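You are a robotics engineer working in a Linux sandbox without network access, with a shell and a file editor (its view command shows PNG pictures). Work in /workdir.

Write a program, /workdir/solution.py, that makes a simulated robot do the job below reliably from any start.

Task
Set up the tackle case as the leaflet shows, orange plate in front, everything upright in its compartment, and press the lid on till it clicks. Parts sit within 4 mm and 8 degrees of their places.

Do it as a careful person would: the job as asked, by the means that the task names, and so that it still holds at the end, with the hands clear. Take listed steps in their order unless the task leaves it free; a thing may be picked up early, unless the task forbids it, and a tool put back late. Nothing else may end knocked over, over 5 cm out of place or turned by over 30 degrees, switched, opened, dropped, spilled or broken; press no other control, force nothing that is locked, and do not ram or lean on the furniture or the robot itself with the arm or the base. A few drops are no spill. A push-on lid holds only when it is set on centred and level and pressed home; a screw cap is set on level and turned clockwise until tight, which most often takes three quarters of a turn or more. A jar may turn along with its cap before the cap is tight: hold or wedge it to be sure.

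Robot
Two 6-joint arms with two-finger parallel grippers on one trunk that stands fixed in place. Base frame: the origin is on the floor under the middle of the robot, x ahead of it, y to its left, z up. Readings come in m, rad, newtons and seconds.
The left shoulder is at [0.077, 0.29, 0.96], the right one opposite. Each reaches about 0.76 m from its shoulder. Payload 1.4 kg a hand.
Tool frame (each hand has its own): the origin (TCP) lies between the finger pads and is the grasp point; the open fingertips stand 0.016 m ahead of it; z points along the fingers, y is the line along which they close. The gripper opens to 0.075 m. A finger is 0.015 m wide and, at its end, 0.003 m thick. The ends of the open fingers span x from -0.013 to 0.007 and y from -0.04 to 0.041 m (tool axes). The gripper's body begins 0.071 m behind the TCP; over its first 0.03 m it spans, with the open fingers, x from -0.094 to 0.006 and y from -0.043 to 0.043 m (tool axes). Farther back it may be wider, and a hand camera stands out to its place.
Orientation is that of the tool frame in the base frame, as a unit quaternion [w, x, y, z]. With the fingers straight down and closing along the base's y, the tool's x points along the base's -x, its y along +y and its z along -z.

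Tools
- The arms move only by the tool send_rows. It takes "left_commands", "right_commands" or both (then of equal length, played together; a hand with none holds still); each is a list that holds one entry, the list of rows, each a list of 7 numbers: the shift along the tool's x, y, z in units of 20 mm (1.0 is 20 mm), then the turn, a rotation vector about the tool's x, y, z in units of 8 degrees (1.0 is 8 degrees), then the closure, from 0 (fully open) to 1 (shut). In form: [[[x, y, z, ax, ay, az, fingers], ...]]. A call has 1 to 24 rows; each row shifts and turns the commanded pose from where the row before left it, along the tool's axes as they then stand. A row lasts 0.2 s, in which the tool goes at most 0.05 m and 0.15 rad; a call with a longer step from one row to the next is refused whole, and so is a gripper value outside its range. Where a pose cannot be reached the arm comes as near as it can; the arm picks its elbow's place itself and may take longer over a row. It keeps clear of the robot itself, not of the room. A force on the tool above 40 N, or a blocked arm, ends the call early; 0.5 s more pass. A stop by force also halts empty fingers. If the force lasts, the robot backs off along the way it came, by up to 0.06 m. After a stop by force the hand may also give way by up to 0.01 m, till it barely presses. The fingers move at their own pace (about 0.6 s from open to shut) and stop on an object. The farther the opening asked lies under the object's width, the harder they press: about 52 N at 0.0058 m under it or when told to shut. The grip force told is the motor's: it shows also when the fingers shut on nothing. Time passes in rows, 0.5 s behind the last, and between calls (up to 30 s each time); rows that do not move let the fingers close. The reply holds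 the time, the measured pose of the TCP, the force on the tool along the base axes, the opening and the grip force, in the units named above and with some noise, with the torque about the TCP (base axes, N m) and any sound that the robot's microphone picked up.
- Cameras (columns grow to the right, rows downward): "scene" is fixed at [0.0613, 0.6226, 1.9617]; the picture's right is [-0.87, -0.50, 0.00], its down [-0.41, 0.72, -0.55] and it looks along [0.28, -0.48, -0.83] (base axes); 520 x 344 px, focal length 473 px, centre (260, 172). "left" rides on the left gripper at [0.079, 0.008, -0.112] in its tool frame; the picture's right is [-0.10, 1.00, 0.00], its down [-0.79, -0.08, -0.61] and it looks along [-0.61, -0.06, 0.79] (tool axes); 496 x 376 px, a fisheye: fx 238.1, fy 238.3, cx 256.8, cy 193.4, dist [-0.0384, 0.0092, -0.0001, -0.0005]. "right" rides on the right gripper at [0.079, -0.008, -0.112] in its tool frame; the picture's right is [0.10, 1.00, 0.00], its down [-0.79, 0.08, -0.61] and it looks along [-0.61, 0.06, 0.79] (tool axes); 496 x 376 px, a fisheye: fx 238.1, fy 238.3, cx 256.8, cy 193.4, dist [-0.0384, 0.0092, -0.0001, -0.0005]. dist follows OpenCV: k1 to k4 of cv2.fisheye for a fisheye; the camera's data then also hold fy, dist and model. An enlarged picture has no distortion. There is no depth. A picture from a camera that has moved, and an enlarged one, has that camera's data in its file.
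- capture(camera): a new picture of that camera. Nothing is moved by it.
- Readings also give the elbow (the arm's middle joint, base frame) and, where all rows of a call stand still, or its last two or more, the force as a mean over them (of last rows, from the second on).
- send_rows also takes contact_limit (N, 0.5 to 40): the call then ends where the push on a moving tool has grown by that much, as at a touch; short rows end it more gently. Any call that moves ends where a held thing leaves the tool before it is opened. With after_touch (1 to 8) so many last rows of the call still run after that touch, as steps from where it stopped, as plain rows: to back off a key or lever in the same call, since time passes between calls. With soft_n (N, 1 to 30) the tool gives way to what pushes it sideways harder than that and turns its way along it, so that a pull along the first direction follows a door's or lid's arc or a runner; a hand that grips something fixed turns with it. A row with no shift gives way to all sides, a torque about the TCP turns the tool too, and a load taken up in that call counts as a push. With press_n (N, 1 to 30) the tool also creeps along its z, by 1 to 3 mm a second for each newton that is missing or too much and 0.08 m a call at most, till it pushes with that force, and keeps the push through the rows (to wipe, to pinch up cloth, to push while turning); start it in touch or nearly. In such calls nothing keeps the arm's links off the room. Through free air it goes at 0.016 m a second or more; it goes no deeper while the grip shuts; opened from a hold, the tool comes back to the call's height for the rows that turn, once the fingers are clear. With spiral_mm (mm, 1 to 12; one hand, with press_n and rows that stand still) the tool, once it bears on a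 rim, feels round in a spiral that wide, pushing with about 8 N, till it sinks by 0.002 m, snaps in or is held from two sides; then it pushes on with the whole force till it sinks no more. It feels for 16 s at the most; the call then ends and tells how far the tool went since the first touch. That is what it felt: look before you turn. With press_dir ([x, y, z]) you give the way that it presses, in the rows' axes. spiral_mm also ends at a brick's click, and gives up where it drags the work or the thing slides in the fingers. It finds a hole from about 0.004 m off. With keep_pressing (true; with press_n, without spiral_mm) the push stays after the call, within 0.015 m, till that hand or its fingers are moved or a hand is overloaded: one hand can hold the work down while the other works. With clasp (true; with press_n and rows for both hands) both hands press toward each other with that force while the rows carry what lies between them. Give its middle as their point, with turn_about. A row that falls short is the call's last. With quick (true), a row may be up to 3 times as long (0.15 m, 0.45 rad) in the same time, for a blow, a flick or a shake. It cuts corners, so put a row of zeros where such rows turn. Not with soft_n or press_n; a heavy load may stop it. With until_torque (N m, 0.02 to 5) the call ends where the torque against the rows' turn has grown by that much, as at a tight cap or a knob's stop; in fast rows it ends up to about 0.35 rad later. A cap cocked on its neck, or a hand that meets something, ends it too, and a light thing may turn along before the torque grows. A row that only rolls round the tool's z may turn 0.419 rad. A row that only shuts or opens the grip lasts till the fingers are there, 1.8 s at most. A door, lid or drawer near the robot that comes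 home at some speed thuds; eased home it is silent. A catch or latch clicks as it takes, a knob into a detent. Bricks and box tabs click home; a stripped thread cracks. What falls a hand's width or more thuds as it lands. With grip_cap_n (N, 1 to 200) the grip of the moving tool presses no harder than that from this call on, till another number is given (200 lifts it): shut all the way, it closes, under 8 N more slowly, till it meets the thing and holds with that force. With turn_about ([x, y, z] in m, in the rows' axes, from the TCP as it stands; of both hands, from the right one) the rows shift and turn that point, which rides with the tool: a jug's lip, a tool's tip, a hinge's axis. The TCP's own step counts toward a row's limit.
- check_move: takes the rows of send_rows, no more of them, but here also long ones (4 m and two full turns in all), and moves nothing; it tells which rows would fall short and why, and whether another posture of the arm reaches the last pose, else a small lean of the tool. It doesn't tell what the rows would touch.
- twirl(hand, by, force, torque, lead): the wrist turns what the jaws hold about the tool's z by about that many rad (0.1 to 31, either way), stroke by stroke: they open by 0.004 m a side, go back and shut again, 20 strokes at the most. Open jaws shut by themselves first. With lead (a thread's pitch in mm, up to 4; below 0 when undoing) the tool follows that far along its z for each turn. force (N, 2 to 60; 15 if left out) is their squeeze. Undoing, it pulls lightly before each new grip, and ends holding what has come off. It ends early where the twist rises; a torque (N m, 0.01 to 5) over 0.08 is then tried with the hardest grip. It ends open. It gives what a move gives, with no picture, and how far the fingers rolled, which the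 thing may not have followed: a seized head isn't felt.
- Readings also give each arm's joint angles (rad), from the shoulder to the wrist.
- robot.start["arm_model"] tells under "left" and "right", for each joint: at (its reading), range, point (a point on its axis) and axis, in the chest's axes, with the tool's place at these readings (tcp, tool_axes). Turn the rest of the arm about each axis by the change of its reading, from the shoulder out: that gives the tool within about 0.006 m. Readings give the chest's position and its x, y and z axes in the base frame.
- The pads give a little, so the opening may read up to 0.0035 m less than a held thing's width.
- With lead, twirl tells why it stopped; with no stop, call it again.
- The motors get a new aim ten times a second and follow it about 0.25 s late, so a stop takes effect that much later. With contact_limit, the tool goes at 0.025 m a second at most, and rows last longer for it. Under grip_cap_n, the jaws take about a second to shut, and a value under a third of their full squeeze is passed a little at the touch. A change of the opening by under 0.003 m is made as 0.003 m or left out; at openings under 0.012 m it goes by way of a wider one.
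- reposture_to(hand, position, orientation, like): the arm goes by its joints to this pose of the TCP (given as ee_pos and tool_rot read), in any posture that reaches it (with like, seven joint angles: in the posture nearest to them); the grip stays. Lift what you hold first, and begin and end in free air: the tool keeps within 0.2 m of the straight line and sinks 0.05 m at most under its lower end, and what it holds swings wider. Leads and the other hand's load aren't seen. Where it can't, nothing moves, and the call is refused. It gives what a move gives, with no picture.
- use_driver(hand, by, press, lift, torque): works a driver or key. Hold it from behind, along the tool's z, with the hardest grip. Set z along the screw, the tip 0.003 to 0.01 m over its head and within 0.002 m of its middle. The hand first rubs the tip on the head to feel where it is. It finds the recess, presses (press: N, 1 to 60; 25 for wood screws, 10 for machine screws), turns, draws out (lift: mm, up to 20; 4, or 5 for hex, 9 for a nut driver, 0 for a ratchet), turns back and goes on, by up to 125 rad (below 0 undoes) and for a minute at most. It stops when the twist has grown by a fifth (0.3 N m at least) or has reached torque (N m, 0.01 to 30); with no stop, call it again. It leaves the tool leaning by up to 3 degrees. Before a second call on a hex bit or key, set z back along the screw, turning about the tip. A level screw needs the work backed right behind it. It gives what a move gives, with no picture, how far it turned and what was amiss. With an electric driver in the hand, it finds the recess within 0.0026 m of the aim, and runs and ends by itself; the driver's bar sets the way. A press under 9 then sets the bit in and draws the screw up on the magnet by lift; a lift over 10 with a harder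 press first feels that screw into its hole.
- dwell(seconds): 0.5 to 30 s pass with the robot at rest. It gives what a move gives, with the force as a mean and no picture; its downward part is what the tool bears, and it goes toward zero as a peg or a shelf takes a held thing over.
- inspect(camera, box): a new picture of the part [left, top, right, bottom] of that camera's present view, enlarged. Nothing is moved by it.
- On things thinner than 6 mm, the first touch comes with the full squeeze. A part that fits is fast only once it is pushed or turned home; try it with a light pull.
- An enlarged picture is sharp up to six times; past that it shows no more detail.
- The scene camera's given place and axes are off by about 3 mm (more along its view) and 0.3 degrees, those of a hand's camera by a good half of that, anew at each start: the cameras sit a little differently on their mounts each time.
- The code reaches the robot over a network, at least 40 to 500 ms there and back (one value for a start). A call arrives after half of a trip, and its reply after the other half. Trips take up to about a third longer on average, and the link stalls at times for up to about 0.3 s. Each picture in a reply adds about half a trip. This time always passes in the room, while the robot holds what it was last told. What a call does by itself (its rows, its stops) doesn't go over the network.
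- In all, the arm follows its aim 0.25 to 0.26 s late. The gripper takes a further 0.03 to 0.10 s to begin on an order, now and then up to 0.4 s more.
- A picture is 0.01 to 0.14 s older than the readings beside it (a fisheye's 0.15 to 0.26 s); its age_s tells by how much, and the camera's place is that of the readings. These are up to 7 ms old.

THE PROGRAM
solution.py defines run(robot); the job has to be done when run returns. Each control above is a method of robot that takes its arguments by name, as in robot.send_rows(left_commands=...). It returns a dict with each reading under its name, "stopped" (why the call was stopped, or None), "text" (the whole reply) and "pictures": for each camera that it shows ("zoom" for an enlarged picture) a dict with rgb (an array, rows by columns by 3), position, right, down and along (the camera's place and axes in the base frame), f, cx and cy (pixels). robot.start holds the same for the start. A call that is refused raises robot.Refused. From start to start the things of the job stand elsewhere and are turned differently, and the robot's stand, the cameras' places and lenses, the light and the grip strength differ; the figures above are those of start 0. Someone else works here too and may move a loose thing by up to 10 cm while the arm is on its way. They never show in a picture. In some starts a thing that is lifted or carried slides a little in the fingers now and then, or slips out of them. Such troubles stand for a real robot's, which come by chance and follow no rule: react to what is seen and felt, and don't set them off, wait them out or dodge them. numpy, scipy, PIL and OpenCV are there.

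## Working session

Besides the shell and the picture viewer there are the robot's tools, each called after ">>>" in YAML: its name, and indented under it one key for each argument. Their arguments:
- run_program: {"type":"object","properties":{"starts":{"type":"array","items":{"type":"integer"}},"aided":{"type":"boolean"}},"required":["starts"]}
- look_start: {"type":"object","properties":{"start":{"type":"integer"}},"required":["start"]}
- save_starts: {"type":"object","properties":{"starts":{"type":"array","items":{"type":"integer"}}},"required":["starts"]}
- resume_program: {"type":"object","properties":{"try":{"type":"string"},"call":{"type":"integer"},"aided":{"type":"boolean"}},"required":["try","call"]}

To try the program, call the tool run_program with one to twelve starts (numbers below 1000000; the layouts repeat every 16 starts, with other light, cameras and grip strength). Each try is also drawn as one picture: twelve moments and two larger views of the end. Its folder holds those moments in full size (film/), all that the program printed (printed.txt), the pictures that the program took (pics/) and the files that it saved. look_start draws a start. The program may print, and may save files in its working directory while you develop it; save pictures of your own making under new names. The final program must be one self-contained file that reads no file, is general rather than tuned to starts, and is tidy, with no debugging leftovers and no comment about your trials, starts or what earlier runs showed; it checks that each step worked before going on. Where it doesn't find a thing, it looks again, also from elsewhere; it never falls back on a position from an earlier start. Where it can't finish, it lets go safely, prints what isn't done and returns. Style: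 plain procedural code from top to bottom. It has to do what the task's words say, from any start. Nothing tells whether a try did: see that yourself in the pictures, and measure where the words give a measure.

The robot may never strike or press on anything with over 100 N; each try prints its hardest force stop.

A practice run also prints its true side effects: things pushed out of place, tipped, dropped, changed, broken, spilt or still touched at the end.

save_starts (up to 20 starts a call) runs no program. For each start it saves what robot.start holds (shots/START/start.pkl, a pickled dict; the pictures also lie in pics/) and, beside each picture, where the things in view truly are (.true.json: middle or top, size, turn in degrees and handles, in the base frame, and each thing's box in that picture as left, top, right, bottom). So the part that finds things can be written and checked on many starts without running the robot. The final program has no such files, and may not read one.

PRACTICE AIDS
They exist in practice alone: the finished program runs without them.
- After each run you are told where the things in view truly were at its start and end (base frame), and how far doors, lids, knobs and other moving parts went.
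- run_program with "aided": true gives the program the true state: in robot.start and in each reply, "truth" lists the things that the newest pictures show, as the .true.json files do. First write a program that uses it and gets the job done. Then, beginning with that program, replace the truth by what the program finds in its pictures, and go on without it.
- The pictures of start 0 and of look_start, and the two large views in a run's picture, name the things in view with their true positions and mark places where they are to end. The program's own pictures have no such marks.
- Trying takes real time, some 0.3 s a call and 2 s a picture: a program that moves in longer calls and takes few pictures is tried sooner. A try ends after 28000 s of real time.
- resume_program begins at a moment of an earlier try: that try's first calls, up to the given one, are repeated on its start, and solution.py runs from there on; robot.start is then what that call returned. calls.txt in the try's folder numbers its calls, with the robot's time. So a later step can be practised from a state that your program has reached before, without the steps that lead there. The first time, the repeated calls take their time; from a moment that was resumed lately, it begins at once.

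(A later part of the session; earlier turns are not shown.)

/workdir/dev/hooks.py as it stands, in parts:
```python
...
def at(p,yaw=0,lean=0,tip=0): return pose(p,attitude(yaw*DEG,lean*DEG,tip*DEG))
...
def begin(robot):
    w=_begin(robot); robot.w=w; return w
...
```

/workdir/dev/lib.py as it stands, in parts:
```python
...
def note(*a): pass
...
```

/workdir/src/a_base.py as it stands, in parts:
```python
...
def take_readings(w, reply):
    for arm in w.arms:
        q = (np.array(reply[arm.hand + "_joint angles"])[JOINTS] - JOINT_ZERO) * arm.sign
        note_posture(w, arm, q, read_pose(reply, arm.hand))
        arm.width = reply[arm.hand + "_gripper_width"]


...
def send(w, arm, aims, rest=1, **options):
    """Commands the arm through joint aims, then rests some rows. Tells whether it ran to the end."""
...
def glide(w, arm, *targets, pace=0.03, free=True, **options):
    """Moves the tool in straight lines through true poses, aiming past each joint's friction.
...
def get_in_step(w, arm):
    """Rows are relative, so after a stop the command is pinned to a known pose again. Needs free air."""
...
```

```bash
cd /workdir; cat src/d_plan.py
```

```text
# ---------------------------------------------------------------- room for the hand

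TRAVEL_HEIGHT, RELEASE_GAP, WALL_OPENING = 0.062, 0.002, 0.02
RACK_CELL = (0.035, 0.019)


def prism(T, half, top, rounding=0.0):
    """An upright obstacle whose footprint is a box with rounded corners."""
    return [*T[:2, 3], heading(T), *half, rounding, top]


def prisms_of(sort, T):
    body = prism(T, sort.half, T[2, 3] + sort.height, sort.half[1] if not sort.symmetry else 0)
    return [body, prism(T, LID_HALF, T[2, 3] + LID_TOP)] if sort is LID else [body]


def case_prisms(case, places):
    """The walls and ribs of the case at that pose, and what is in those places."""
    rows = ROW * np.arange(-1.5, 2)
    boxes = [(x, 0, WALL / 2, CASE_HALF[1]) for x in rows]
    boxes += [(0, side * (CASE_HALF[1] - WALL / 2), CASE_HALF[0], WALL / 2) for side in (-1, 1)]
    boxes += [(x, y, 0.0055, 0.004) for x, y in grid(rows, SLOT_PITCH * np.arange(-1, 2))]
    walls = [prism(case @ flat(x, y), half, RIM) for x, y, *half in boxes]
    return walls + [row for each in places for row in prisms_of(each.sort, case @ each.pose)]


def table_prisms(w, skip=None):
    """The rack and the loose things."""
    rack = [prism(T, RACK_CELL, 0.02) for T in w.rack]
    return rack + [row for thing in w.things if thing is not skip for row in prisms_of(thing.sort, thing.pose)]


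def obstacles(w, skip=None):
    return case_prisms(case_pose(w), [each for each in w.places if each.filled]) + table_prisms(w, skip)


def clearance(points, prisms):
    """Least distance of each set of points from the obstacles; below zero inside one."""
    least = np.full(points.shape[:-1], 0.06)
    low = points[..., 2] < RIM + 0.02
    near, found = points[low], least[low]
    for x, y, yaw, half_x, half_y, rounding, top in prisms:
        beyond = np.abs((near[:, :2] - [x, y]) @ about(2, yaw)[:2, :2]) - [half_x - rounding, half_y - rounding]
        beside = norm(np.maximum(beyond, 0), axis=1) + np.minimum(np.maximum(*beyond.T), 0) - rounding
        found = np.minimum(found, np.maximum(beside, near[:, 2] - top))
    least[low] = found
    return least.min(-1)


def hand_points(width):
    """Points along the edges of the fingers, and over the hand's body and camera."""
    parts = hand_parts(width)
    edges = [np.linspace(part[:4], part[4:], 21) for part in parts[:2]]
    edges += [np.linspace(part[[0, 1, 2, 3]], part[[8, 9, 4, 5]], 19) for part in parts[2:4]]
    body = grid(np.linspace(-0.094, 0.007, 6), np.linspace(-0.045, 0.045, 6), [-0.068])
    camera = np.linspace(parts[5][::2], parts[5][1::2], 4)
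    return np.vstack([each.reshape(-1, 3) for each in edges + [body, camera]])


def hovering(T, load=np.zeros((1, 3))):
    """Tool poses above T at which the hand and the points of its load pass over everything."""
    lowest = apply(T, np.vstack([*hand_parts(0.05), load]))[..., 2].min(-1)
    return pose(np.maximum(TRAVEL_HEIGHT - lowest, 0)[..., None] * [0, 0, 1]) @ T


def strain(w, arm, T):
    """How hard tool poses are for an arm: 0 at ease, infinite out of reach."""
    q = joints_for(w, arm, T)
    room = np.minimum(q - JOINT_LOW, JOINT_HIGH - q)
    cost = (np.maximum(1 - room / [0.2, 0.2, 0.5, 0.15, 0.25, 0.2], 0) ** 2) @ [3, 3, 6, 3, 3, 3]
    return np.where(room.min(-1) > 0.02, cost + 0.3 * q[..., 4] ** 2, np.inf)


def crowding(T, width, prisms):
    """How tight it is for the hand at tool poses T with that opening: 0 with room, infinite where it hits."""
    points = apply(T, hand_points(width))
    room = np.minimum(clearance(points, prisms), 4 * points[..., 2].min(-1) - 0.004)
    return np.where(room > 0.0005, 4 * np.maximum(1 - room / 0.007, 0) ** 2, np.inf)


def awkwardness(w, arm, T, width, prisms):
    """The cost of coming straight down to tool poses T."""
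    cost = np.maximum(strain(w, arm, T), strain(w, arm, hovering(T)))
    cost[cost < np.inf] += crowding(T[cost < np.inf], width, prisms)
    return cost


# ---------------------------------------------------------------- grasps

PAD = pose([0, 0, -0.008])


def grips(sort):
    """Poses of the tool in a thing's frame, and what each costs."""
    leans = np.r_[-20:41:10, 15, 25, 35, 45:61:3]
    shifts = {"divider": [0], "lid": [0, -0.015, -0.028]}.get(sort.name, [0, -0.006, -0.011])
    rises = [0, 0.004] if sort.height > 0.02 else [0]
    yaw, lean, shift, rise = grid([0, 180] if sort.symmetry else [0], leans, shifts, rises).T
    keep = (lean > 44) | ((shift == 0) & (rise == 0))
    yaw, lean, shift, rise = yaw[keep], lean[keep], shift[keep], rise[keep]
    forth = 0.004 * (sort.symmetry > np.pi)
    poses = (flat(forth, 0, yaw * DEG) @ flat(shift, 0, 0, sort.grip_height + rise)
             @ pose([0, 0, 0], attitude(0, lean * DEG)) @ PAD)
    return poses, ((lean - 15) / 25) ** 2 - 300 * shift + 200 * rise


def slants(sort):
    """Turns of the tool about a thing that stands, which shutting the fingers undoes, and what each costs."""
    if not sort.symmetry:
        return flat(0, 0, np.arange(0, 360, 15) * DEG), np.zeros(24)
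    twists, tips = {"divider": ([0], [0]), "lid": ([0, -8, 8], np.r_[-24:25:8])}.get(
        sort.name, (np.r_[-45:46:15], [0, -10, 10]))
    twist, tip = grid(twists, tips).T
    pivot = pose([0, 0, sort.grip_height - 0.008])
    lift = pose(np.abs(tip)[:, None] * [0, 0, 0.00015])
    return (lift @ flat(0, 0, twist * DEG) @ pivot @ pose([0, 0, 0], about(0, tip * DEG)) @ inv(pivot),
            (twist / 15) ** 2 + np.abs(tip) / 6)


def opening_for(sort, gap_each_side, twist=0.0):
    across = (2 * sort.half[1] + 0.022 * abs(np.sin(twist))) / abs(np.cos(twist)) if sort.symmetry else 2 * sort.half[1]
    return min(across + 2 * gap_each_side, FULL_OPENING)


def taking_costs(w, arm, thing, prisms):
    """Tool poses, openings and costs for taking a thing, by slant and grip."""
    sort, (turns, turn_cost), (holds, hold_cost) = thing.sort, slants(thing.sort), grips(thing.sort)
    poses = thing.pose @ turns[:, None] @ holds
    spare = 0.004 if in_case(w, thing.pose) and sort is not LID else 0.008
    widths = np.array([opening_for(sort, spare, heading(turn)) for turn in turns])
    costs = np.zeros(poses.shape[:2])
    for width in set(widths):
        costs[widths == width] = awkwardness(w, arm, poses[widths == width], width, prisms)
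    return poses, widths, costs + turn_cost[:, None] + hold_cost


def laying_poses(sort, T):
    """Tool poses for laying a thing at T, by turn and grip."""
    turns = np.arange(0, 2 * np.pi, sort.symmetry or 15 * DEG)
    return T @ flat(0, 0, turns)[:, None] @ grips(sort)[0]


def loose(w, sort):
    return [thing for thing in w.things if thing.sort is sort]


def serving(w, sort):
    """The arms that may pack a sort of thing: dividers and lid come from the side on which they were found."""
    if sort in (DIVIDERS, LID) and loose(w, sort):
        return [w.arms[int(np.mean([thing.pose[1, 3] for thing in loose(w, sort)]) < 0)]]
    return w.arms


def transfers(w, thing, goals):
    """For each goal that a thing can be brought to in one grip, the easiest way to do so."""
    prisms, holds = obstacles(w, thing), grips(thing.sort)[0]
    takings = [(arm, *taking_costs(w, arm, thing, prisms)) for arm in w.arms]
    for goal in goals:
        poses, plans = laying_poses(thing.sort, goal), []
        for arm, takes, widths, taking in takings:
            some, laying = taking.min(0) < np.inf, np.full(poses.shape[:2], np.inf)
            if some.any():
                laying[:, some] = awkwardness(w, arm, poses[:, some], opening_for(thing.sort, RELEASE_GAP), prisms)
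            grip = np.argmin(taking.min(0) + laying.min(0))
            slant, turn = taking[:, grip].argmin(), laying[:, grip].argmin()
            plans.append(SimpleNamespace(
                thing=thing, goal=goal, arm=arm, cost=taking[slant, grip] + laying[turn, grip],
                approach=inv(thing.pose) @ takes[slant, grip], width=widths[slant], hold=holds[grip],
                turn=inv(goal) @ poses[turn, grip] @ inv(holds[grip]), laying=laying[turn, grip]))
        if min(plan.cost for plan in plans) < np.inf:
            yield min(plans, key=lambda plan: plan.cost)


def free_spots(w, thing, zone):
    """Poses on the table at which a thing would stand clear of the others and of a zone, the handiest first."""
    half, yaws = thing.sort.half, np.arange(0, thing.sort.symmetry or 0.01, 60 * DEG)
    spots = flat(*grid(np.arange(w.edge + half[0] + 0.02, 0.58, 0.03), np.arange(-0.5, 0.51, 0.03), yaws).T)
    room = clearance(apply(spots, footprint(half)), table_prisms(w, thing) + swept([case_pose(w)]) + zone)
    way = norm(spots[:, :2, 3] - thing.pose[:2, 3], axis=1) + 2 * np.abs(spots[:, 0, 3] - 0.4) - 4 * room
    return spots[[k for k in np.argsort(way) if room[k] > 0.025]]


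# ---------------------------------------------------------------- where the case should stand

def stand_costs(w, stands, places):
    """For poses of the case, the cost of the hardest of those places."""
    worst = np.zeros(len(stands))
    for each in places:
        poses = laying_poses(each.sort, each.pose)
        earlier = w.places[:[other is each for other in w.places].index(True)]
        cost = crowding(poses, opening_for(each.sort, RELEASE_GAP), case_prisms(np.eye(4), earlier)) + grips(each.sort)[1]
        some, alive = cost < cost.min() + 4, worst < np.inf
        poses = raised(stands[alive, None] @ poses[some], 0.04)
        reach = np.min([strain(w, arm, poses) for arm in serving(w, each.sort)], 0)
        worst[alive] = np.maximum(worst[alive], (reach + cost[some] - cost.min()).min(1))
    return worst


def case_route(start, goal):
    """Poses of the case on its way: a wide turn is made on arrival, a slight one as it goes."""
    turn, share = wrap(heading(goal) - heading(start)), np.linspace(0, 1, 11)
    points = start[:2, 3] + share[:, None] * (goal - start)[:2, 3]
    if abs(turn) < 45 * DEG:
        return flat(*points.T, heading(start) + share * turn)
    return np.concatenate([flat(*points.T, heading(start)),
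                           flat(*points[-1], heading(start) + np.linspace(0, turn, 19)[1:])])


def swept(route):
    return [prism(T, CASE_HALF + 0.003, RIM) for T in route]


def in_the_way(things, zone):
    return [thing for thing in things if clearance(apply(thing.pose, footprint(thing.sort.half)), zone) < 0.012]


def best_stand(w, places, slack):
    """Where the case should stand, turned by slack at most, for those places to be within easy reach; or None."""
    case = case_pose(w)
    xs = np.arange(max(w.edge + CASE_HALF[0] - 0.01, 0.43), 0.55, 0.015)
    stands = flat(*grid(xs, np.arange(-0.16, 0.17, 0.02), np.arange(-slack, slack + 0.01, 10 * DEG)).T)
    stands = np.concatenate([case[None], stands]) if abs(wrap(heading(case))) < slack + 6 * DEG else stands
    costs = stand_costs(w, stands, places) + (wrap(heading(stands)) / slack) ** 2
    costs += 3 * norm(stands[:, :2, 3] - case[:2, 3], axis=1) + 1.5 * np.any(stands != case, axis=(1, 2))
    parts = [thing for thing in w.things if thing.sort not in (DIVIDERS, LID) and not in_case(w, thing.pose)]
    fixed = [prism(T, RACK_CELL, 1) for T in w.rack] + [prism(thing.pose, LID_HALF, 1) for thing in loose(w, LID)]
    best, least = None, np.inf
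    for k in np.argsort(costs):
        if costs[k] >= least:
            break
        route = case_route(case, stands[k])
        outline = apply(route, footprint(CASE_HALF))
        room = clearance(outline, fixed)
        if room.min() >= min(room[0], 0.01) and outline[..., 0].max() < w.back:
            cost = costs[k] + 0.4 * len(in_the_way(parts, swept(route))) * np.any(stands[k] != case)
            best, least = (stands[k], cost) if cost < least else (best, least)
    return best


def best_stroke(w, route):
    """The arm and the grip on a wall that slide the case farthest along a route, and the poses that it covers."""
    long_walls = grid(ROW * np.arange(-1.5, 2), SLOT_PITCH * np.arange(-1.5, 2), [-90, 90], np.r_[-10:46:9])
    end_walls = grid(ROW * np.arange(-1, 2), np.array([-1, 1]) * (CASE_HALF[1] - WALL / 2), [0, 180], np.r_[-10:46:9])
    x, y, yaw, lean = np.vstack([long_walls, end_walls]).T
    holds = flat(x, y, yaw * DEG, RIM - 0.008) @ pose([0, 0, 0], attitude(0, lean * DEG)) @ PAD
    best = SimpleNamespace(cost=np.inf)
    for arm in w.arms:
        strains = np.array([strain(w, arm, raised(T @ holds, 0.02)) for T in route])
        strains[0] = awkwardness(w, arm, route[0] @ holds, WALL_OPENING, obstacles(w))
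        strains = np.maximum.accumulate(strains) + 20 * np.hypot(x, y) + ((lean - 10) / 25) ** 2
        costs = strains[1:] + np.linspace(15, 0, len(route))[1:, None]
        steps, grip = np.unravel_index(costs.argmin(), costs.shape)
        if costs.min() < best.cost:
            best = SimpleNamespace(cost=costs.min(), arm=arm, hold=holds[grip], route=route[:steps + 2])
    return best
```

```bash
cd /workdir; cat src/e_work.py
```

```text
# ---------------------------------------------------------------- getting about

PARKING = (0.30, 0.42, 0.24, 10, 12)
CASE_LOOKOUTS = [(0.46, 0.08, 0.25, -25, 17), (0.40, 0.16, 0.26, -40, 20), (0.50, 0.22, 0.26, -10, 22)]
TABLE_LOOKOUTS = [(0.46, 0.08, 0.25, -25, 17), (0.34, 0.10, 0.22, -28, 12), (0.50, 0.34, 0.25, 0, 20), PARKING]
MORE_LOOKOUTS = [(0.58, 0.12, 0.18, -15, 38), (0.60, 0.38, 0.18, 5, 38), (0.46, 0.55, 0.20, 25, 20),
                 (0.42, 0.28, 0.16, 25, 8), (0.40, 0.00, 0.16, -40, 10), (0.28, 0.24, 0.16, -10, 0)]


def lookout(arm, x, y, z, yaw, lean):
    """A pose of the left tool, mirrored for the right one; angles in degrees."""
    return pose([x, y * arm.side, z], attitude(yaw * arm.side * DEG, lean * DEG))


def other(w, arm):
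    return w.arms[arm is w.arms[0]]


def above(arm, T):
    """The pose over T at which this hand and what it holds pass over everything."""
    if not arm.held:
        return hovering(T)
    return hovering(T, apply(arm.held.pose, footprint(LID_HALF if arm.held.sort is LID else arm.held.sort.half)))


def rise(w, arm):
    for _ in range(3):
        T = tool_pose(w, arm)
        if above(arm, T)[2, 3] - T[2, 3] < 0.01 or glide(w, arm, above(arm, T), pace=0.015, free=False):
            break
    get_in_step(w, arm)


def travel(w, arm, *targets):
    """Goes up, then over to the targets."""
    for pace in (0.03, 0.02, 0.01):
        rise(w, arm)
        if glide(w, arm, *targets, pace=pace):
            return
    raise Unfinished(f"the {arm.hand} arm is blocked")


def settle(w, arm, T, tolerance):
    """Goes a short way through free air, again if the joints' friction leaves the tool too far off."""
    for _ in range(4):
        if not glide(w, arm, T, pace=0.012) or norm(gap(tool_pose(w, arm), T)[:2]) < tolerance:
            break


def step_back(w, arm):
    """Sends an arm to its post, out of the other one's way."""
    post = lookout(arm, *PARKING) if arm.post is None else arm.post
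    if norm(gap(tool_pose(w, arm), post)[:3]) > 0.025:
        travel(w, arm, post)


def visit(w, arm, T):
    step_back(w, other(w, arm))
    travel(w, arm, T)


# ---------------------------------------------------------------- looking

PLATE = grid([-CASE_HALF[0] - 0.002], np.linspace(-0.028, 0.028, 8), np.linspace(0.014, 0.026, 4))


def find_case(w, arm):
    """Looks for the case from where the hand is, then from lookouts. Returns a picture of it."""
    for place in [None] + CASE_LOOKOUTS:
        if place:
            visit(w, arm, lookout(arm, *place))
        view = snap(w, arm)
        if (w.spread[CASE_STATE, CASE_STATE][0, 0] < 0.05 ** 2 and track_case(w, view)) or spot_case(w, view):
            return view
    raise Unfinished("the case was not found")


def calibrate(w, arm):
    """Learns the errors of an arm and its camera by looking at the case from several sides."""
    visit(w, arm, lookout(arm, *CASE_LOOKOUTS[0]))
    set_opening(w, arm, FULL_OPENING)
    balance(w, arm)
    views = [find_case(w, arm)]
    for back, aside, height, yaw, lean in ((0.06, 0.05, 0.17, -50, 22), (0.08, 0, 0.16, 15, 25), (0, 0.04, 0.2, -20, 40)):
        x, y = w.state[CASE_STATE][:2]
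        x, y = min(x - back, 0.48 if lean < 30 else 0.56), max(y * arm.side + aside, 0)
        travel(w, arm, lookout(arm, x, y, height, yaw, lean))
        views.append(find_case(w, arm))
    seat_camera(w, arm, views)


def plate_in_front(w, arm):
    """Whether the side of the case that faces the robot bears the orange plate."""
    x, y, yaw = w.state[CASE_STATE]
    shares = []
    for aside in (0.03, -0.03):
        visit(w, arm, pose([min(x - 0.14, 0.45), y + aside, 0.16], attitude(-0.3 * arm.side, 15 * DEG)))
        view = find_case(w, arm)
        shares.append(share_of(view, "orange", apply(case_pose(w) @ flat(0, 0, wrap(yaw, np.pi) - yaw), PLATE)))
    return np.mean(shares) > 0.35


def look(w, arm):
    """Keeps the case and the loose things up to date from where the hand is."""
    view = snap(w, arm)
    track_case(w, view)
    notice(w, view)


def missing(w):
    """The sorts of which fewer loose ones are known than places wait for."""
    waiting = [each.sort for each in w.places if not each.filled]
    return [sort for sort in waiting if sum(each is sort for each in waiting) > len(loose(w, sort))]


def survey(w, lookouts, enough=lambda: False):
    """Looks over the table with both hands in turn, until it has seen enough."""
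    for arm in sorted(w.arms, key=lambda arm: arm.side * tool_pose(w, arm)[1, 3]):
        for place in lookouts:
            if not enough():
                visit(w, arm, lookout(arm, *place))
                look(w, arm)


def find(w, sort):
    """The loose things of a sort; searches for them if none is known."""
    for lookouts in (TABLE_LOOKOUTS, MORE_LOOKOUTS):
        survey(w, lookouts, lambda: loose(w, sort))
    if not loose(w, sort):
        raise Unfinished(f"no {sort.name} was found")
    return loose(w, sort)


def measure(w, arm, parts, T, spread):
    """The pose of a thing near T, from an enlarged picture; None if it is not there."""
    points = apply(T, np.vstack([shape for _, shape in parts]))
    view = snap(w, arm, points.mean(0), norm(points - points.mean(0), axis=1).max() + 0.012)
    T, agrees, in_view = fit_outline(w, view, parts, T, spread)
    note("measure", round(agrees, 2), round(in_view, 2), round(filled(w, view, parts, T), 2))
    return T if agrees > 0.45 and in_view > 0.25 and filled(w, view, parts, T) > 0.55 else None


def forget(w, thing):
    w.things = [each for each in w.things if each is not thing]


def still_there(w, arm, thing):
    """Measures a thing from close by; forgets it if it is gone."""
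    T = measure(w, arm, thing.sort.parts, thing.pose, standing(thing.sort, 0.004))
    if T is None:
        forget(w, thing)
        return False
    thing.pose, thing.doubt = flat(*T[:2, 3], heading(T), T[2, 3]), 0.2
    return True


# ---------------------------------------------------------------- taking and laying

def gripped(arm, sort):
    """Whether the fingers stand as far apart as that sort of thing is wide."""
    return max(2 * sort.half[1] - 0.006, 0.0007) < arm.width < 2 * sort.half[1] + 0.004


def check_grip(w, arm):
    """Measures how the held thing sits in the fingers. Tells whether it is still there and upright."""
    held = arm.held
    if not gripped(arm, held.sort):
        return False
    if held.sort is not DIVIDERS:
        spread = [0.003, 0.003, 0.0015, 0, 0, 0.08 * (held.sort.symmetry > 0)]
        T = measure(w, arm, held.sort.parts, tool_pose(w, arm) @ held.pose, spread)
        if T is None:
            return False
        note("grip", offset(inv(tool_pose(w, arm) @ held.pose) @ T) * 1000)
        held.pose = inv(tool_pose(w, arm)) @ T
    return True


def let_go(w, arm, width):
    arm.held = None
    set_opening(w, arm, width)
    rise(w, arm)


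def take(w, plan):
    """Picks a thing up, unless a closer look shows it elsewhere than planned. Tells whether it is held."""
    arm, thing, planned = plan.arm, plan.thing, plan.thing.pose
    visit(w, arm, hovering(planned @ plan.approach))
    set_opening(w, arm, plan.width)
    look(w, arm)
    for height in (thing.sort.height - thing.sort.grip_height + 0.016, 0):
        if not still_there(w, arm, thing) or np.any(np.abs(gap(thing.pose, planned)) > np.repeat([0.007, 0.12], 3)):
            return False
        settle(w, arm, raised(thing.pose @ plan.approach, height), 0.002)
    sunk = inv(thing.pose @ plan.approach) @ tool_pose(w, arm)
    note("sunk", offset(sunk) * 1000)
    if norm(sunk[:3, 3]) > 0.005:
        return False
    squeeze(w, arm, 20 if thing.sort not in (DIVIDERS, LID) else 50)
    note("width", arm.width)
    if not gripped(arm, thing.sort):
        let_go(w, arm, plan.width)
        return False
    forget(w, thing)
    shift = (inv(thing.pose @ plan.approach) @ tool_pose(w, arm))[:3, 3] * [1, 0, 1]
    arm.held = SimpleNamespace(sort=thing.sort, pose=inv(plan.hold @ pose(shift)))
    rise(w, arm)
    return True


def lay(w, plan, goal):
    """Sets the held thing down at the pose that goal() gives. Tells whether it was still held there."""
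    arm, sort = plan.arm, plan.thing.sort

    def tool(height):
        return raised(goal() @ plan.turn @ inv(arm.held.pose), height)

    travel(w, arm, above(arm, tool(0)))
    if in_case(w, goal()):
        find_case(w, arm)
        travel(w, arm, above(arm, tool(0)))
    held = check_grip(w, arm)
    if gripped(arm, sort):
        settle(w, arm, tool(0.012), 0.002)
        held = check_grip(w, arm) and held
        settle(w, arm, tool(0.004), 0.001)
        glide(w, arm, tool(-0.001), pace=0.006, free=False)
        note("laid", offset(inv(goal() @ plan.turn) @ tool_pose(w, arm) @ arm.held.pose) * 1000)
    widths = [opening_for(sort, spare) for spare in (0.006, 0.004, 0.003)]
    roomy = [width for width in widths if crowding(tool_pose(w, arm), width, obstacles(w)) < np.inf]
    let_go(w, arm, max(roomy + [opening_for(sort, RELEASE_GAP)]))
    return held


def set_aside(w, thing, zone, onward=None):
    """Tries once to move a thing to a free spot outside a zone, from which it can go on to the onward pose."""
    plans = []
    for plan in transfers(w, thing, free_spots(w, thing, zone)[:120]):
        plan.cost = plan.laying
        if onward is not None:
            stood, thing.pose = thing.pose, plan.goal
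            plan.cost += min([then.cost - 4 for then in transfers(w, thing, [onward])] + [99])
            thing.pose = stood
        plans.append(plan)
        if plan.cost < 0.3 * len(plans):
            break
    if not plans:
        return look_closer(w, thing)
    plan = min(plans, key=lambda plan: plan.cost)
    note("aside", thing.sort.name, plan.arm.hand, thing.pose[:2, 3], plan.goal[:2, 3], len(plans), plan.cost)
    if take(w, plan):
        lay(w, plan, lambda: plan.goal)
        look(w, plan.arm)


def look_closer(w, thing):
    """Looks again at a thing for which no grip was found."""
    arm = w.arms[int(thing.pose[1, 3] < 0)]
    out = thing.pose[:2, 3] - arm.base[:2]
    reach = np.clip(norm(out) - 0.03, 0.25, 0.6)
    T = pose([*(arm.base[:2] + out / norm(out) * reach), 0.11],
             attitude(np.arctan2(out[1], out[0]), np.interp(reach, [0.4, 0.6], [10, 38]) * DEG))
    visit(w, arm, T)
    forget(w, thing)
    look(w, arm)


# ---------------------------------------------------------------- the case

def slide_case(w, stroke):
    """Grips a wall of the case and slides it along the stroke's route."""
    arm, start = stroke.arm, stroke.route[0]
    visit(w, arm, hovering(start @ stroke.hold))
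    set_opening(w, arm, WALL_OPENING)
    find_case(w, arm)
    if norm(gap(case_pose(w), start)[:2]) > 0.012:
        return
    travel(w, arm, hovering(case_pose(w) @ stroke.hold))
    settle(w, arm, case_pose(w) @ stroke.hold, 0.003)
    if 0.001 < squeeze(w, arm, 50) < 0.006:
        hold = inv(case_pose(w)) @ tool_pose(w, arm)
        glide(w, arm, *(stroke.route[1:] @ hold), pace=0.015, free=False)
        moved = tool_pose(w, arm) @ inv(hold)
        w.state[CASE_STATE] = *moved[:2, 3], heading(moved)
    loosen_case(w, 0.005, 0.05)
    let_go(w, arm, WALL_OPENING)
    find_case(w, arm)


def stand_case(w, places, slack):
    """Slides the case, clearing its way first, until those places are within reach. Tells whether they are."""
    goal = best_stand(w, places, slack)
    if goal is None:
        return False
    note("stand", w.state[CASE_STATE], goal[:2, 3], heading(goal))
    for _ in range(40):
        if np.all(np.abs(gap(case_pose(w), goal)) < np.repeat([0.007, 3 * DEG], 3)):
            return True
        route = case_route(case_pose(w), goal)
        parts = [thing for thing in w.things if thing.sort not in (DIVIDERS, LID) and not in_case(w, thing.pose)]
        blocking = in_the_way(parts, swept(route))
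        if blocking:
            set_aside(w, blocking[w.random.integers(len(blocking))], swept(route))
            continue
        stroke = best_stroke(w, route)
        if stroke.cost == np.inf:
            break
        note("stroke", stroke.arm.hand, stroke.hold[:2, 3], len(stroke.route), len(route))
        slide_case(w, stroke)
        note("case", w.state[CASE_STATE])
    raise Unfinished("the case could not be brought within reach")


def set_up_case(w):
    """Finds the case and everything else, and stands the case within reach with its plate in front."""
    for arm in w.arms:
        calibrate(w, arm)
    if not plate_in_front(w, w.arms[int(w.state[CASE_STATE][1] < 0)]):
        w.state[CASE_STATE][2] += np.pi
    survey(w, TABLE_LOOKOUTS)
    survey(w, MORE_LOOKOUTS, lambda: not missing(w))
    note("missing", [sort.name for sort in missing(w)], len(w.things), len(w.rack))
    outline = apply(case_pose(w), footprint(CASE_HALF))[:, 0]
    w.edge = min([thing.pose[0, 3] - thing.sort.half[0] for thing in w.things] + [outline.min()]) - 0.025
    w.back = outline.max() + 0.02
    if not (stand_case(w, w.places, 10 * DEG) or stand_case(w, w.places[:6], 40 * DEG)):
        raise Unfinished("there is no room for the case within reach")


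# ---------------------------------------------------------------- dividers

def watch_divider(w, arm):
    """Measures the held divider with the other hand's camera, which sees it from the side."""
    watcher = other(w, arm)
    track_case(w, snap(w, watcher))
    T = measure(w, watcher, DIVIDERS.parts, tool_pose(w, arm) @ arm.held.pose, [0.005, 0, 0.004, 0, 0.12, 0])
    if T is not None:
        note("watched", offset(inv(tool_pose(w, arm) @ arm.held.pose) @ T) * 1000)
        arm.held.pose = inv(tool_pose(w, arm)) @ T
    return T is not None


def slot_in(w, plan, target):
    """Leads the held divider into its slot: near corner first, then against that wall until the far one drops."""
    arm = plan.arm

    def tool(back, height, tilt):
        slot = case_pose(w) @ pose([target.pose[0, 3] + back, target.pose[1, 3], height], about(1, -tilt * DEG))
        return slot @ plan.turn @ inv(arm.held.pose)

    def depth():
        return RIM - (tool_pose(w, arm) @ arm.held.pose)[2, 3]

    for back in (0.002, 0.0035, 0.0005, 0.002):
        travel(w, arm, above(arm, tool(back, RIM, 3)))
        find_case(w, arm)
        travel(w, arm, above(arm, tool(back, RIM, 3)))
        settle(w, arm, tool(back, RIM + 0.009, 3), 0.002)
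        track_case(w, snap(w, arm))
        if not gripped(arm, DIVIDERS):
            break
        watch_divider(w, arm)
        settle(w, arm, tool(back, RIM + 0.005, 3), 0.0008)
        for step in ((back, RIM - 0.005, 3), (-0.003, RIM - 0.007, 2), (-0.002, RIM - 0.016, 0)):
            glide(w, arm, tool(*step), pace=0.005, free=False)
            note("slot", offset(inv(case_pose(w) @ target.pose) @ tool_pose(w, arm) @ arm.held.pose @ inv(plan.turn)) * 1000)
            if depth() > 0.008:
                break
        loosen_case(w, 0.001, 0.005)
        if depth() > 0.008:
            glide(w, arm, tool(0, CASE_FLOOR - 0.01, 0), pace=0.008, free=False)
            glide(w, arm, tool(0, CASE_FLOOR, 0), pace=0.008, free=False)
            note("depth", depth())
            break
    let_go(w, arm, opening_for(DIVIDERS, 0.007))


# ---------------------------------------------------------------- packing

def in_place(w, arm, target):
    """Looks whether a place holds its part, from where the hand is."""
    find_case(w, arm)
    T = case_pose(w) @ target.pose
    if target.sort is DIVIDERS:
        T = measure(w, arm, DIVIDERS.parts, T, [0, 0.002, 0.002, 0, 0, 0.02])
    else:
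        T = measure(w, arm, target.sort.parts, T, standing(target.sort, 0.003))
    if T is None:
        return False
    miss = offset(inv(case_pose(w) @ target.pose) @ T)
    note("in place", target.sort.name, miss * 1000)
    return norm(miss[:2]) < 0.0028 and abs(miss[2]) < 0.003 and abs(miss[5]) < 5 * DEG


def pack(w, target):
    """Brings a part to its place, by way of a nearer spot if one grip will not do."""
    for _ in range(14):
        goal = case_pose(w) @ target.pose
        things = find(w, target.sort)
        things = [thing for thing in things if in_case(w, thing.pose)] or things
        plans = [plan for thing in things for plan in transfers(w, thing, [goal]) if plan.cost < 16]
        if not plans:
            set_aside(w, things[0], [], goal)
            continue
        plan = min(plans, key=lambda plan: plan.cost)
        note("pack", target.sort.name, plan.arm.hand, plan.thing.pose[:2, 3], round(plan.cost, 1))
        if take(w, plan):
            if target.sort is DIVIDERS:
                slot_in(w, plan, target)
            else:
                lay(w, plan, lambda: case_pose(w) @ target.pose)
            target.filled = in_place(w, plan.arm, target)
            if target.filled:
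                return
            look(w, plan.arm)
    raise Unfinished(f"the {target.sort.name} could not be put in its place")


def run(robot):
    w = begin(robot)
    try:
        set_up_case(w)
        watcher = other(w, serving(w, DIVIDERS)[0])
        watcher.post = case_pose(w) @ pose([0, 0.21 * watcher.side, 0.19], attitude(-watcher.side * np.pi / 2, 40 * DEG))
        for target in w.places[:6]:
            pack(w, target)
        watcher.post = None
        if not stand_case(w, w.places[6:], 10 * DEG):
            raise Unfinished("there is no room for the case within reach")
        for target in w.places[6:16]:
            pack(w, target)
    except Unfinished as reason:
        print("Not done:", reason)
    for arm in w.arms:
        step_back(w, arm)
```

```bash
cd /workdir; cat dev/hooks.py dev/lib.py dev/mk.sh dev/show.py dev/f1.py dev/f2.py dev/p1.py
```

```text
# ================= dev hooks
import pickle, time, traceback
np.set_printoptions(precision=3,suppress=True,linewidth=220)
class Tap:
    def __init__(s,robot): s.r=robot; s.start=robot.start; s.Refused=robot.Refused; s.log=[]; s.w=None; s.truth=robot.start.get('truth'); s.npic=0
    def __getattr__(s,name):
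        def f(**k):
            t0=time.time(); r=getattr(s.r,name)(**k); r2=dict(r); r2['wall']=(t0,time.time())
            if r.get('pictures'):
                s.npic+=1; r2['pictures']={c:{**p,'rgb':cv2.imencode('.png',p['rgb'])[1]} for c,p in r['pictures'].items()}
            if 'truth' in r: s.truth=r['truth']
            if r.get('stopped'): note('STOP',r['stopped'])
            w=s.w
            if w is not None and r.get('pictures'): r2['world']=pickle.dumps(dict(things=[(t.sort.name,t.pose) for t in w.things],filled=[p.filled for p in w.places],held=[a.held and (a.held.sort.name,a.held.pose) for a in w.arms]))
            s.log.append((name,k,r2,None if w is None else dict(state=w.state.copy(),**({'spread':w.spread.copy()} if r.get('pictures') else {}),arms=[{k:getattr(a,k) for k in('q','aim','way','width','cast','closure')} for a in w.arms]))); return r
        return f
    def save(s): pickle.dump((s.start,s.log),open('log.pkl','wb'))
def at(p,yaw=0,lean=0,tip=0): return pose(p,attitude(yaw*DEG,lean*DEG,tip*DEG))
_begin=begin
def begin(robot):
    w=_begin(robot); robot.w=w; return w
_run=globals().get('run')
def run(robot):
    t=TAP[0]=Tap(robot)
    try: (globals().get('exp') or _run)(t)
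    except Exception: print(traceback.format_exc()[-1500:])
    finally: t.save(); open('notes.txt','w').write('\n'.join(NOTES))
def tru(robot,name): return [t for t in robot.truth if name in t['name']]
def rel(w,arm,T):
    "thing pose in case frame, mm/deg"
    o=offset(inv(case_pose(w))@T); return np.r_[o[:3]*1000,o[3:]/DEG].round(1)
def quick_cal(w,arms):
    w.state[CASE_STATE]=[.55,-.05,0]
    for a in w.arms: get_in_step(w,a); glide(w,a,at([.30,.42*a.side,.24],10*a.side,12))
    for a in arms:
        s=a.side; glide(w,a,at([.46,.08*s,.25],-25*s,17)); balance(w,a); vs=[snap(w,a)]; ok=[spot_case(w,vs[0])]
        for yaw,lean,h,dx,dy in((-50*s,22,.17,-.06,.05),(15*s,25,.16,-.08,0),(-20*s,40,.2,0,.04)):
            P=w.state[CASE_STATE]; glide(w,a,at([min(P[0]+dx,.48 if lean<30 else .56),np.clip(P[1]*s+dy,0,1)*s,h],yaw,lean)); vs.append(snap(w,a)); ok.append(track_case(w,vs[-1]))
        seat_camera(w,a,vs); print('cal',ok,w.state[CASE_STATE])
        if a is not arms[-1]: glide(w,a,at([.30,.42*s,.24],10*s,12))
def last(robot): return robot.log[-1][2]
NOTES=[]; TAP=[None]
def note(*a):
    NOTES.append(f"{len(TAP[0].log) if TAP[0] else 0} "+' '.join(np.array2string(x,precision=3 if np.abs(x).max()<1.0 else 1,suppress_small=True) if isinstance(x,np.ndarray) else f'{x:.4g}' if isinstance(x,float) else str(x) for x in a))
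import sys,glob,pickle,json,time
sys.path.insert(0,'/workdir/dev')
for _f in sorted(glob.glob('/workdir/src/[a-z]_*.py')): exec(compile(open(_f).read(),_f,'exec'))
from mont import mont
def note(*a): pass
np.set_printoptions(precision=3,suppress=True,linewidth=220)
def rundir(n,s='*'): return glob.glob(f'/workdir/runs/{int(n):03d}_start{s}')[0]
def load(n,s='*'): return pickle.load(open(rundir(n,s)+'/log.pkl','rb'))
def world_at(st,entry):
    w=begin(SimpleNamespace(start=st)); s=entry[3]; w.state=s['state'].copy() if len(s['state'])==57 else w.state
    for a,d in zip(w.arms,s['arms']): a.__dict__.update(d)
    if 'spread' in s: w.spread=s['spread'].astype(float)
    if 'world' in entry[2]:
        d=pickle.loads(entry[2]['world']); w.things=[SimpleNamespace(sort=KINDS[n],pose=T,doubt=1,merit=1) for n,T in d['things']]
        for p,f in zip(w.places,d['filled']): p.filled=f
        for a,h in zip(w.arms,d['held']): a.held=h and SimpleNamespace(sort=KINDS[h[0]],pose=h[1])
    return w
def view_at(st,entry):
    w=world_at(st,entry); p=dict(list(entry[2]['pictures'].values())[0]); p['rgb']=cv2.imdecode(p['rgb'],1)
    arm=w.arms[entry[1]['camera']=='right']
    w.robot=SimpleNamespace(capture=lambda **k:{'pictures':{arm.hand:p}},inspect=lambda **k:{'pictures':{'zoom':p}})
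    return w,snap(w,arm,None if entry[0]=='capture' else np.array([.5,0,0]))
def pics(log): return [i for i,e in enumerate(log) if e[0] in('capture','inspect')]
def bgr(v): return v.rgb[...,::-1].copy()
def dots(im,uv,c=(0,0,255),r=0):
    for u,v in np.asarray(uv).reshape(-1,2):
        if abs(u)<5000 and abs(v)<5000: cv2.circle(im,(int(u),int(v)),r,c,-1)
    return im
def logs(n): return [(int(d.split('start')[1]),*pickle.load(open(d+'/log.pkl','rb'))) for d in sorted(glob.glob(f'/workdir/runs/{int(n):03d}_*'))]
def truth(s): return json.load(open(glob.glob(f'/workdir/shots/{s%16}/pics/*scene*.true.json')[0]))['things']

def replay(w,entry):
    """view of a logged picture inside an existing world w"""
    p=dict(list(entry[2]['pictures'].values())[0]); p['rgb']=cv2.imdecode(p['rgb'],1); h=int(entry[1]['camera']=='right'); arm=w.arms[h]; d=entry[3]['arms'][h]
    note_posture(w,arm,d['q'],forward(arm,d['q'])); arm.way=d['way']; arm.width=d['width']
    w.robot=SimpleNamespace(capture=lambda **k:{'pictures':{arm.hand:p}},inspect=lambda **k:{'pictures':{'zoom':p}})
    return snap(w,arm,None if entry[0]=='capture' else np.array([.5,0,0]))
def scatter(x,y,c,xr,yr,gx,gy,W=260,H=220):
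    im=np.full((H,W,3),255,np.uint8); f=lambda a,b:(int((a-xr[0])/(xr[1]-xr[0])*W),int(H-(b-yr[0])/(yr[1]-yr[0])*H))
    for g in np.arange(np.ceil(xr[0]/gx)*gx,xr[1],gx): cv2.line(im,f(g,yr[0]),f(g,yr[1]),(120,)*3 if abs(g)<1e-9 else (220,)*3)
    for g in np.arange(np.ceil(yr[0]/gy)*gy,yr[1],gy): cv2.line(im,f(xr[0],g),f(xr[1],g),(120,)*3 if abs(g)<1e-9 else (220,)*3)
    C=cv2.applyColorMap((255*(c-np.min(c))/(np.ptp(c)+1e-9)).astype(np.uint8)[:,None],cv2.COLORMAP_JET)[:,0]
    for a,b,k in zip(x,y,C): cv2.circle(im,f(a,b),1,tuple(int(v) for v in k),-1)
    cv2.rectangle(im,(0,0),(W-1,H-1),(0,0,0)); return im
#!/bin/sh
cd /workdir; cat src/[a-z]_*.py dev/hooks.py "$@" > solution.py; python3 -c "import ast;ast.parse(open('solution.py').read())"
from lib import *
# show.py run start scale cols idx...   (idx = note number; shows last picture before it) with world overlay
n,s,scale,cols=sys.argv[1],sys.argv[2],float(sys.argv[3]),int(sys.argv[4]); st,log=load(n,s); P=pics(log); ims=[]; L=[]
for a in sys.argv[5:]:
    i=max(p for p in P if p<int(a.rstrip('r'))); w,v=view_at(st,log[i]); im=bgr(v)
    if not a.endswith('r'):
        items=[(t.sort,t.pose) for t in w.things]+[(x.held.sort,tool_pose(w,x)@x.held.pose) for x in w.arms if x.held]
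        for sort,T in items:
            for _,shape in sort.parts:
                if apply(inv(v.pose),apply(T,shape))[:,2].min()>.02: dots(im,outline(v,apply(T,shape))[1],(0,255,0))
        dots(im,project(v,apply(case_pose(w),rim_points()[0])),(0,0,255))
    ims.append(im); L.append(i+1)
mont(ims,cols,scale,labels=L)
from lib import *
ims=[]
for r,(s,st,log) in enumerate(logs(18)[:2]):
    D=[]
    for i in range(5,len(log)-1):
        if log[i][0]=='send_rows' and 'right_commands' in log[i][1] and len(log[i][1]['right_commands'][0])>1:
            a,b=log[i][3]['arms'][1],log[i+1][3]['arms'][1]
            D.append(np.r_[b['q']-a['q'],a['aim']-b['q'],i])
    D=np.array(D)
    for j in range(6): ims.append(scatter(np.arcsinh(D[:,j]/.002),D[:,6+j]*1000,D[:,12],(-7,7),(-35,35) if j in(1,2) else (-18,18),1,5))
mont(ims,6)
from lib import *
st,log=load(sys.argv[1],sys.argv[2]); w=begin(SimpleNamespace(start=st)); A=w.arms[1]
for i in range(int(sys.argv[3]),int(sys.argv[4])):
    if log[i][0]=='send_rows' and 'right_commands' in log[i][1]:
        a,b=log[i][3]['arms'][1],log[i+1][3]['arms'][1]; f=lambda v:' '.join(f'{x:5.1f}' if abs(x)<100 else f'{x:5.0f}' for x in v*1000)
        raw=(np.array(log[i][2]['right_joint angles'])[JOINTS]-JOINT_ZERO)*A.sign
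        print(i,f"{len(log[i][1]['right_commands'][0]):2d}",'dq',f(b['q']-a['q']),'| lag',f(a['aim']-b['q']),'|',''.join('+' if x>0 else '-' for x in a['way']))
from lib import *
NM={'gold jigging lure':'gold lure','teal jigging lure':'teal lure','green bait pot':'green pot','black bait pot':'black pot','blue line spool':'spool','pink depth weight':'pink weight'}
LIDS={0:(.64,-.50,-16),1:(.57,-.3,90),2:(.59,-.37,0),3:(.56,-.45,100),4:(.64,-.32,80),5:(.57,-.55,90),6:(.60,-.58,18),7:(.77,-.28,82),8:(.62,-.32,0),9:(.68,-.41,0),10:(.75,-.40,-18),11:(.54,-.46,90),12:(.54,-.45,80),13:(.6,-.75,90),14:(.57,-.42,100),15:(.58,-.42,70)}
def world(s):
    st=pickle.load(open(f'shots/{s}/start.pkl','rb')); w=begin(SimpleNamespace(start=st)); T=truth(s)
    w.state[CASE_STATE]=[*T[0]['centre'][:2],(T[0]['yaw']+90)*DEG]
    for t in T[1:]:
        k=KINDS[NM.get(t['name'],t['name'])]; w.things.append(SimpleNamespace(sort=k,pose=flat(*t['centre'][:2],(t['yaw']+90*(k is DIVIDERS))*DEG,k.level)))
        if k is DIVIDERS: w.rack.append(w.things[-1].pose)
    x,y,a=LIDS[s]; w.things.append(SimpleNamespace(sort=LID,pose=flat(x,y,a*DEG)))
    w.edge=min(t.pose[0,3]-t.sort.half[0] for t in w.things)-.025; w.back=apply(case_pose(w),footprint(CASE_HALF))[:,0].max()+.02
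    return w
if __name__=='__main__':
  for s in range(16):
    w=world(s); t0=time.time(); out=[]
    for places,slack in((w.places,10),(w.places[:6],40),(w.places[6:],10)):
        S=best_stand(w,places,slack*DEG)
        if S is None: out.append(None); continue
        parts=[t for t in w.things if t.sort not in(DIVIDERS,LID)]; R=case_route(case_pose(w),S); way=in_the_way(parts,swept(R))
        out.append((np.round([*S[:2,3],heading(S)/DEG],2).tolist(),len(way),round(float(stand_costs(w,S[None],places)[0]),1)))
        keep=w.things; w.things=[t for t in w.things if not any(t is u for u in way)]
        for k in range(5):
            b=best_stroke(w,case_route(case_pose(w),S))
            if b.cost==np.inf: out.append('stuck'); break
            out.append((b.arm.hand[0],(b.hold[:2,3]*100).round().tolist(),len(b.route),round(float(b.cost),1))); w.state[CASE_STATE]=*b.route[-1][:2,3],heading(b.route[-1])
            if np.allclose(b.route[-1],S): break
        w.things=keep
        if len(places)==17: break
    print(s,out,round(time.time()-t0,1))
```

View /workdir/start0/pics/000_scene.png

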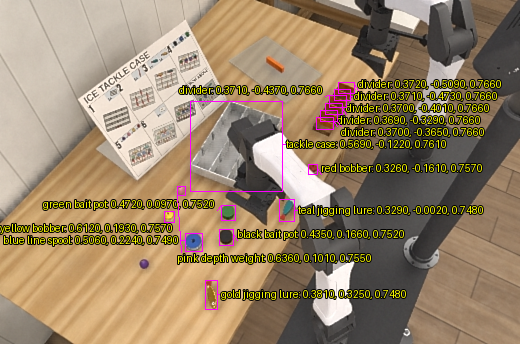

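```bash
cd /workdir; cat > dev/x4.py <<'E'
def exp(robot):
    w=begin(robot); a=w.arms[1]
    for x in w.arms: get_in_step(w,x); glide(w,x,at([.30,.42*x.side,.24],10*x.side,12))
    glide(w,a,at([.47,-.05,.16],0,15))
    base=a.aim.copy(); note('stair')
    for k in list(range(0,12))+list(range(12,-12,-1))+list(range(-12,13)):
        send(w,a,[base+k*0.003*np.array([.6,1.5,1,1,1,1])],rest=0)
    note('dwell')
    for t in (.5,1,2,4,8,16): take_readings(w,robot.dwell(seconds=t))
    note('ramps')
    for n in (1,2,4,8,16):
        for s in (-1,1):
            send(w,a,np.linspace(a.aim,base+s*0.036*np.array([.6,1.5,1,1,1,1]),n+1)[1:],rest=0)
            take_readings(w,robot.dwell(seconds=1))
E
dev/mk.sh dev/x4.py
```

```text
(no output)
```

>>> run_program:
  starts: [0,2]
  aided: true

```text
start 0: the program ran to its end; ended at 158 s after 92 calls; force stops 0; side effects: none; picture: runs/019_start0/film.png
truly, at the start (base frame, m): tackle case middle [0.569, -0.122, 0.761], turned -84.0 degrees; divider middle [0.369, -0.329, 0.766], turned -89.0 degrees; divider middle [0.37, -0.365, 0.766], turned -89.0 degrees; divider middle [0.37, -0.401, 0.766], turned -89.0 degrees; divider middle [0.371, -0.437, 0.766], turned -89.0 degrees; divider middle [0.371, -0.473, 0.766], turned -89.0 degrees; divider middle [0.372, -0.509, 0.766], turned -89.0 degrees; gold jigging lure middle [0.381, 0.325, 0.748], turned 135.0 degrees; teal jigging lure middle [0.329, -0.002, 0.748], turned -88.0 degrees; green bait pot middle [0.472, 0.097, 0.752], turned 74.0 degrees; blue line spool middle [0.506, 0.224, 0.749], turned 178.0 degrees; blue line spool middle [0.414, -0.159, 0.749], turned -84.0 degrees; black bait pot middle [0.435, 0.166, 0.752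], turned -60.0 degrees; red bobber middle [0.326, -0.161, 0.757], turned -110.0 degrees; yellow bobber middle [0.612, 0.193, 0.757], turned 51.0 degrees; pink depth weight middle [0.636, 0.101, 0.755], turned 165.0 degrees
truly, at the end (base frame, m): tackle case middle [0.569, -0.122, 0.761], turned -84.0 degrees; divider middle [0.369, -0.329, 0.766], turned -89.0 degrees; divider middle [0.37, -0.365, 0.766], turned -89.0 degrees; divider middle [0.37, -0.401, 0.766], turned -89.0 degrees; divider middle [0.371, -0.437, 0.766], turned -89.0 degrees; divider middle [0.371, -0.473, 0.766], turned -89.0 degrees; divider middle [0.372, -0.509, 0.766], turned -89.0 degrees; gold jigging lure middle [0.381, 0.325, 0.748], turned 135.0 degrees; teal jigging lure middle [0.329, -0.002, 0.748], turned -88.0 degrees; green bait pot middle [0.472, 0.097, 0.752], turned 74.0 degrees; blue line spool middle [0.506, 0.224, 0.749], turned 178.0 degrees; blue line spool middle [0.414, -0.159, 0.749], turned -84.0 degrees; black bait pot middle [0.435, 0.166, 0.752], turned -60.0 degrees; red bobber middle [0.326, -0.161, 0.757], turned -110.0 degrees; yellow bobber middle [0.612, 0.193, 0.757], turned 51.0 degrees; pink depth weight middle [0.636, 0.101, 0.755], turned 165.0 degrees

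start 2: the program ran to its end; ended at 129 s after 92 calls; force stops 0; side effects: none; picture: runs/019_start2/film.png
truly, at the start (base frame, m): tackle case middle [0.616, 0.066, 0.761], turned 79.0 degrees; divider middle [0.382, -0.216, 0.766], turned -90.0 degrees; divider middle [0.381, -0.252, 0.766], turned -90.0 degrees; divider middle [0.381, -0.288, 0.766], turned -90.0 degrees; divider middle [0.381, -0.324, 0.766], turned -90.0 degrees; divider middle [0.38, -0.36, 0.766], turned -90.0 degrees; divider middle [0.38, -0.396, 0.766], turned -90.0 degrees; gold jigging lure middle [0.385, 0.223, 0.748], turned 55.0 degrees; teal jigging lure middle [0.596, 0.436, 0.748], turned 96.0 degrees; green bait pot middle [0.508, 0.334, 0.752], turned 43.0 degrees; blue line spool middle [0.595, 0.35, 0.749], turned -36.0 degrees; blue line spool middle [0.443, -0.081, 0.749], turned -113.0 degrees; black bait pot middle [0.42, 0.314, 0.752], turned 3.0 degrees; red bobber middle [0.397, 0.059, 0.757], turned -71.0 degrees; yellow bobber middle [0.454, 0.216, 0.757], turned 148.0 degrees; pink depth weight middle [0.773, 0.246, 0.755], turned -65.0 degrees
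truly, at the end (base frame, m): tackle case middle [0.616, 0.066, 0.761], turned 79.0 degrees; divider middle [0.382, -0.216, 0.766], turned -90.0 degrees; divider middle [0.381, -0.252, 0.766], turned -90.0 degrees; divider middle [0.381, -0.288, 0.766], turned -90.0 degrees; divider middle [0.381, -0.324, 0.766], turned -90.0 degrees; divider middle [0.38, -0.36, 0.766], turned -90.0 degrees; divider middle [0.38, -0.396, 0.766], turned -90.0 degrees; gold jigging lure middle [0.385, 0.223, 0.748], turned 55.0 degrees; teal jigging lure middle [0.596, 0.436, 0.748], turned 96.0 degrees; green bait pot middle [0.508, 0.334, 0.752], turned 43.0 degrees; blue line spool middle [0.595, 0.35, 0.749], turned -36.0 degrees; blue line spool middle [0.443, -0.081, 0.749], turned -113.0 degrees; black bait pot middle [0.42, 0.314, 0.752], turned 3.0 degrees; red bobber middle [0.397, 0.059, 0.757], turned -71.0 degrees; yellow bobber middle [0.454, 0.216, 0.757], turned 148.0 degrees; pink depth weight middle [0.773, 0.246, 0.755], turned -65.0 degrees
```

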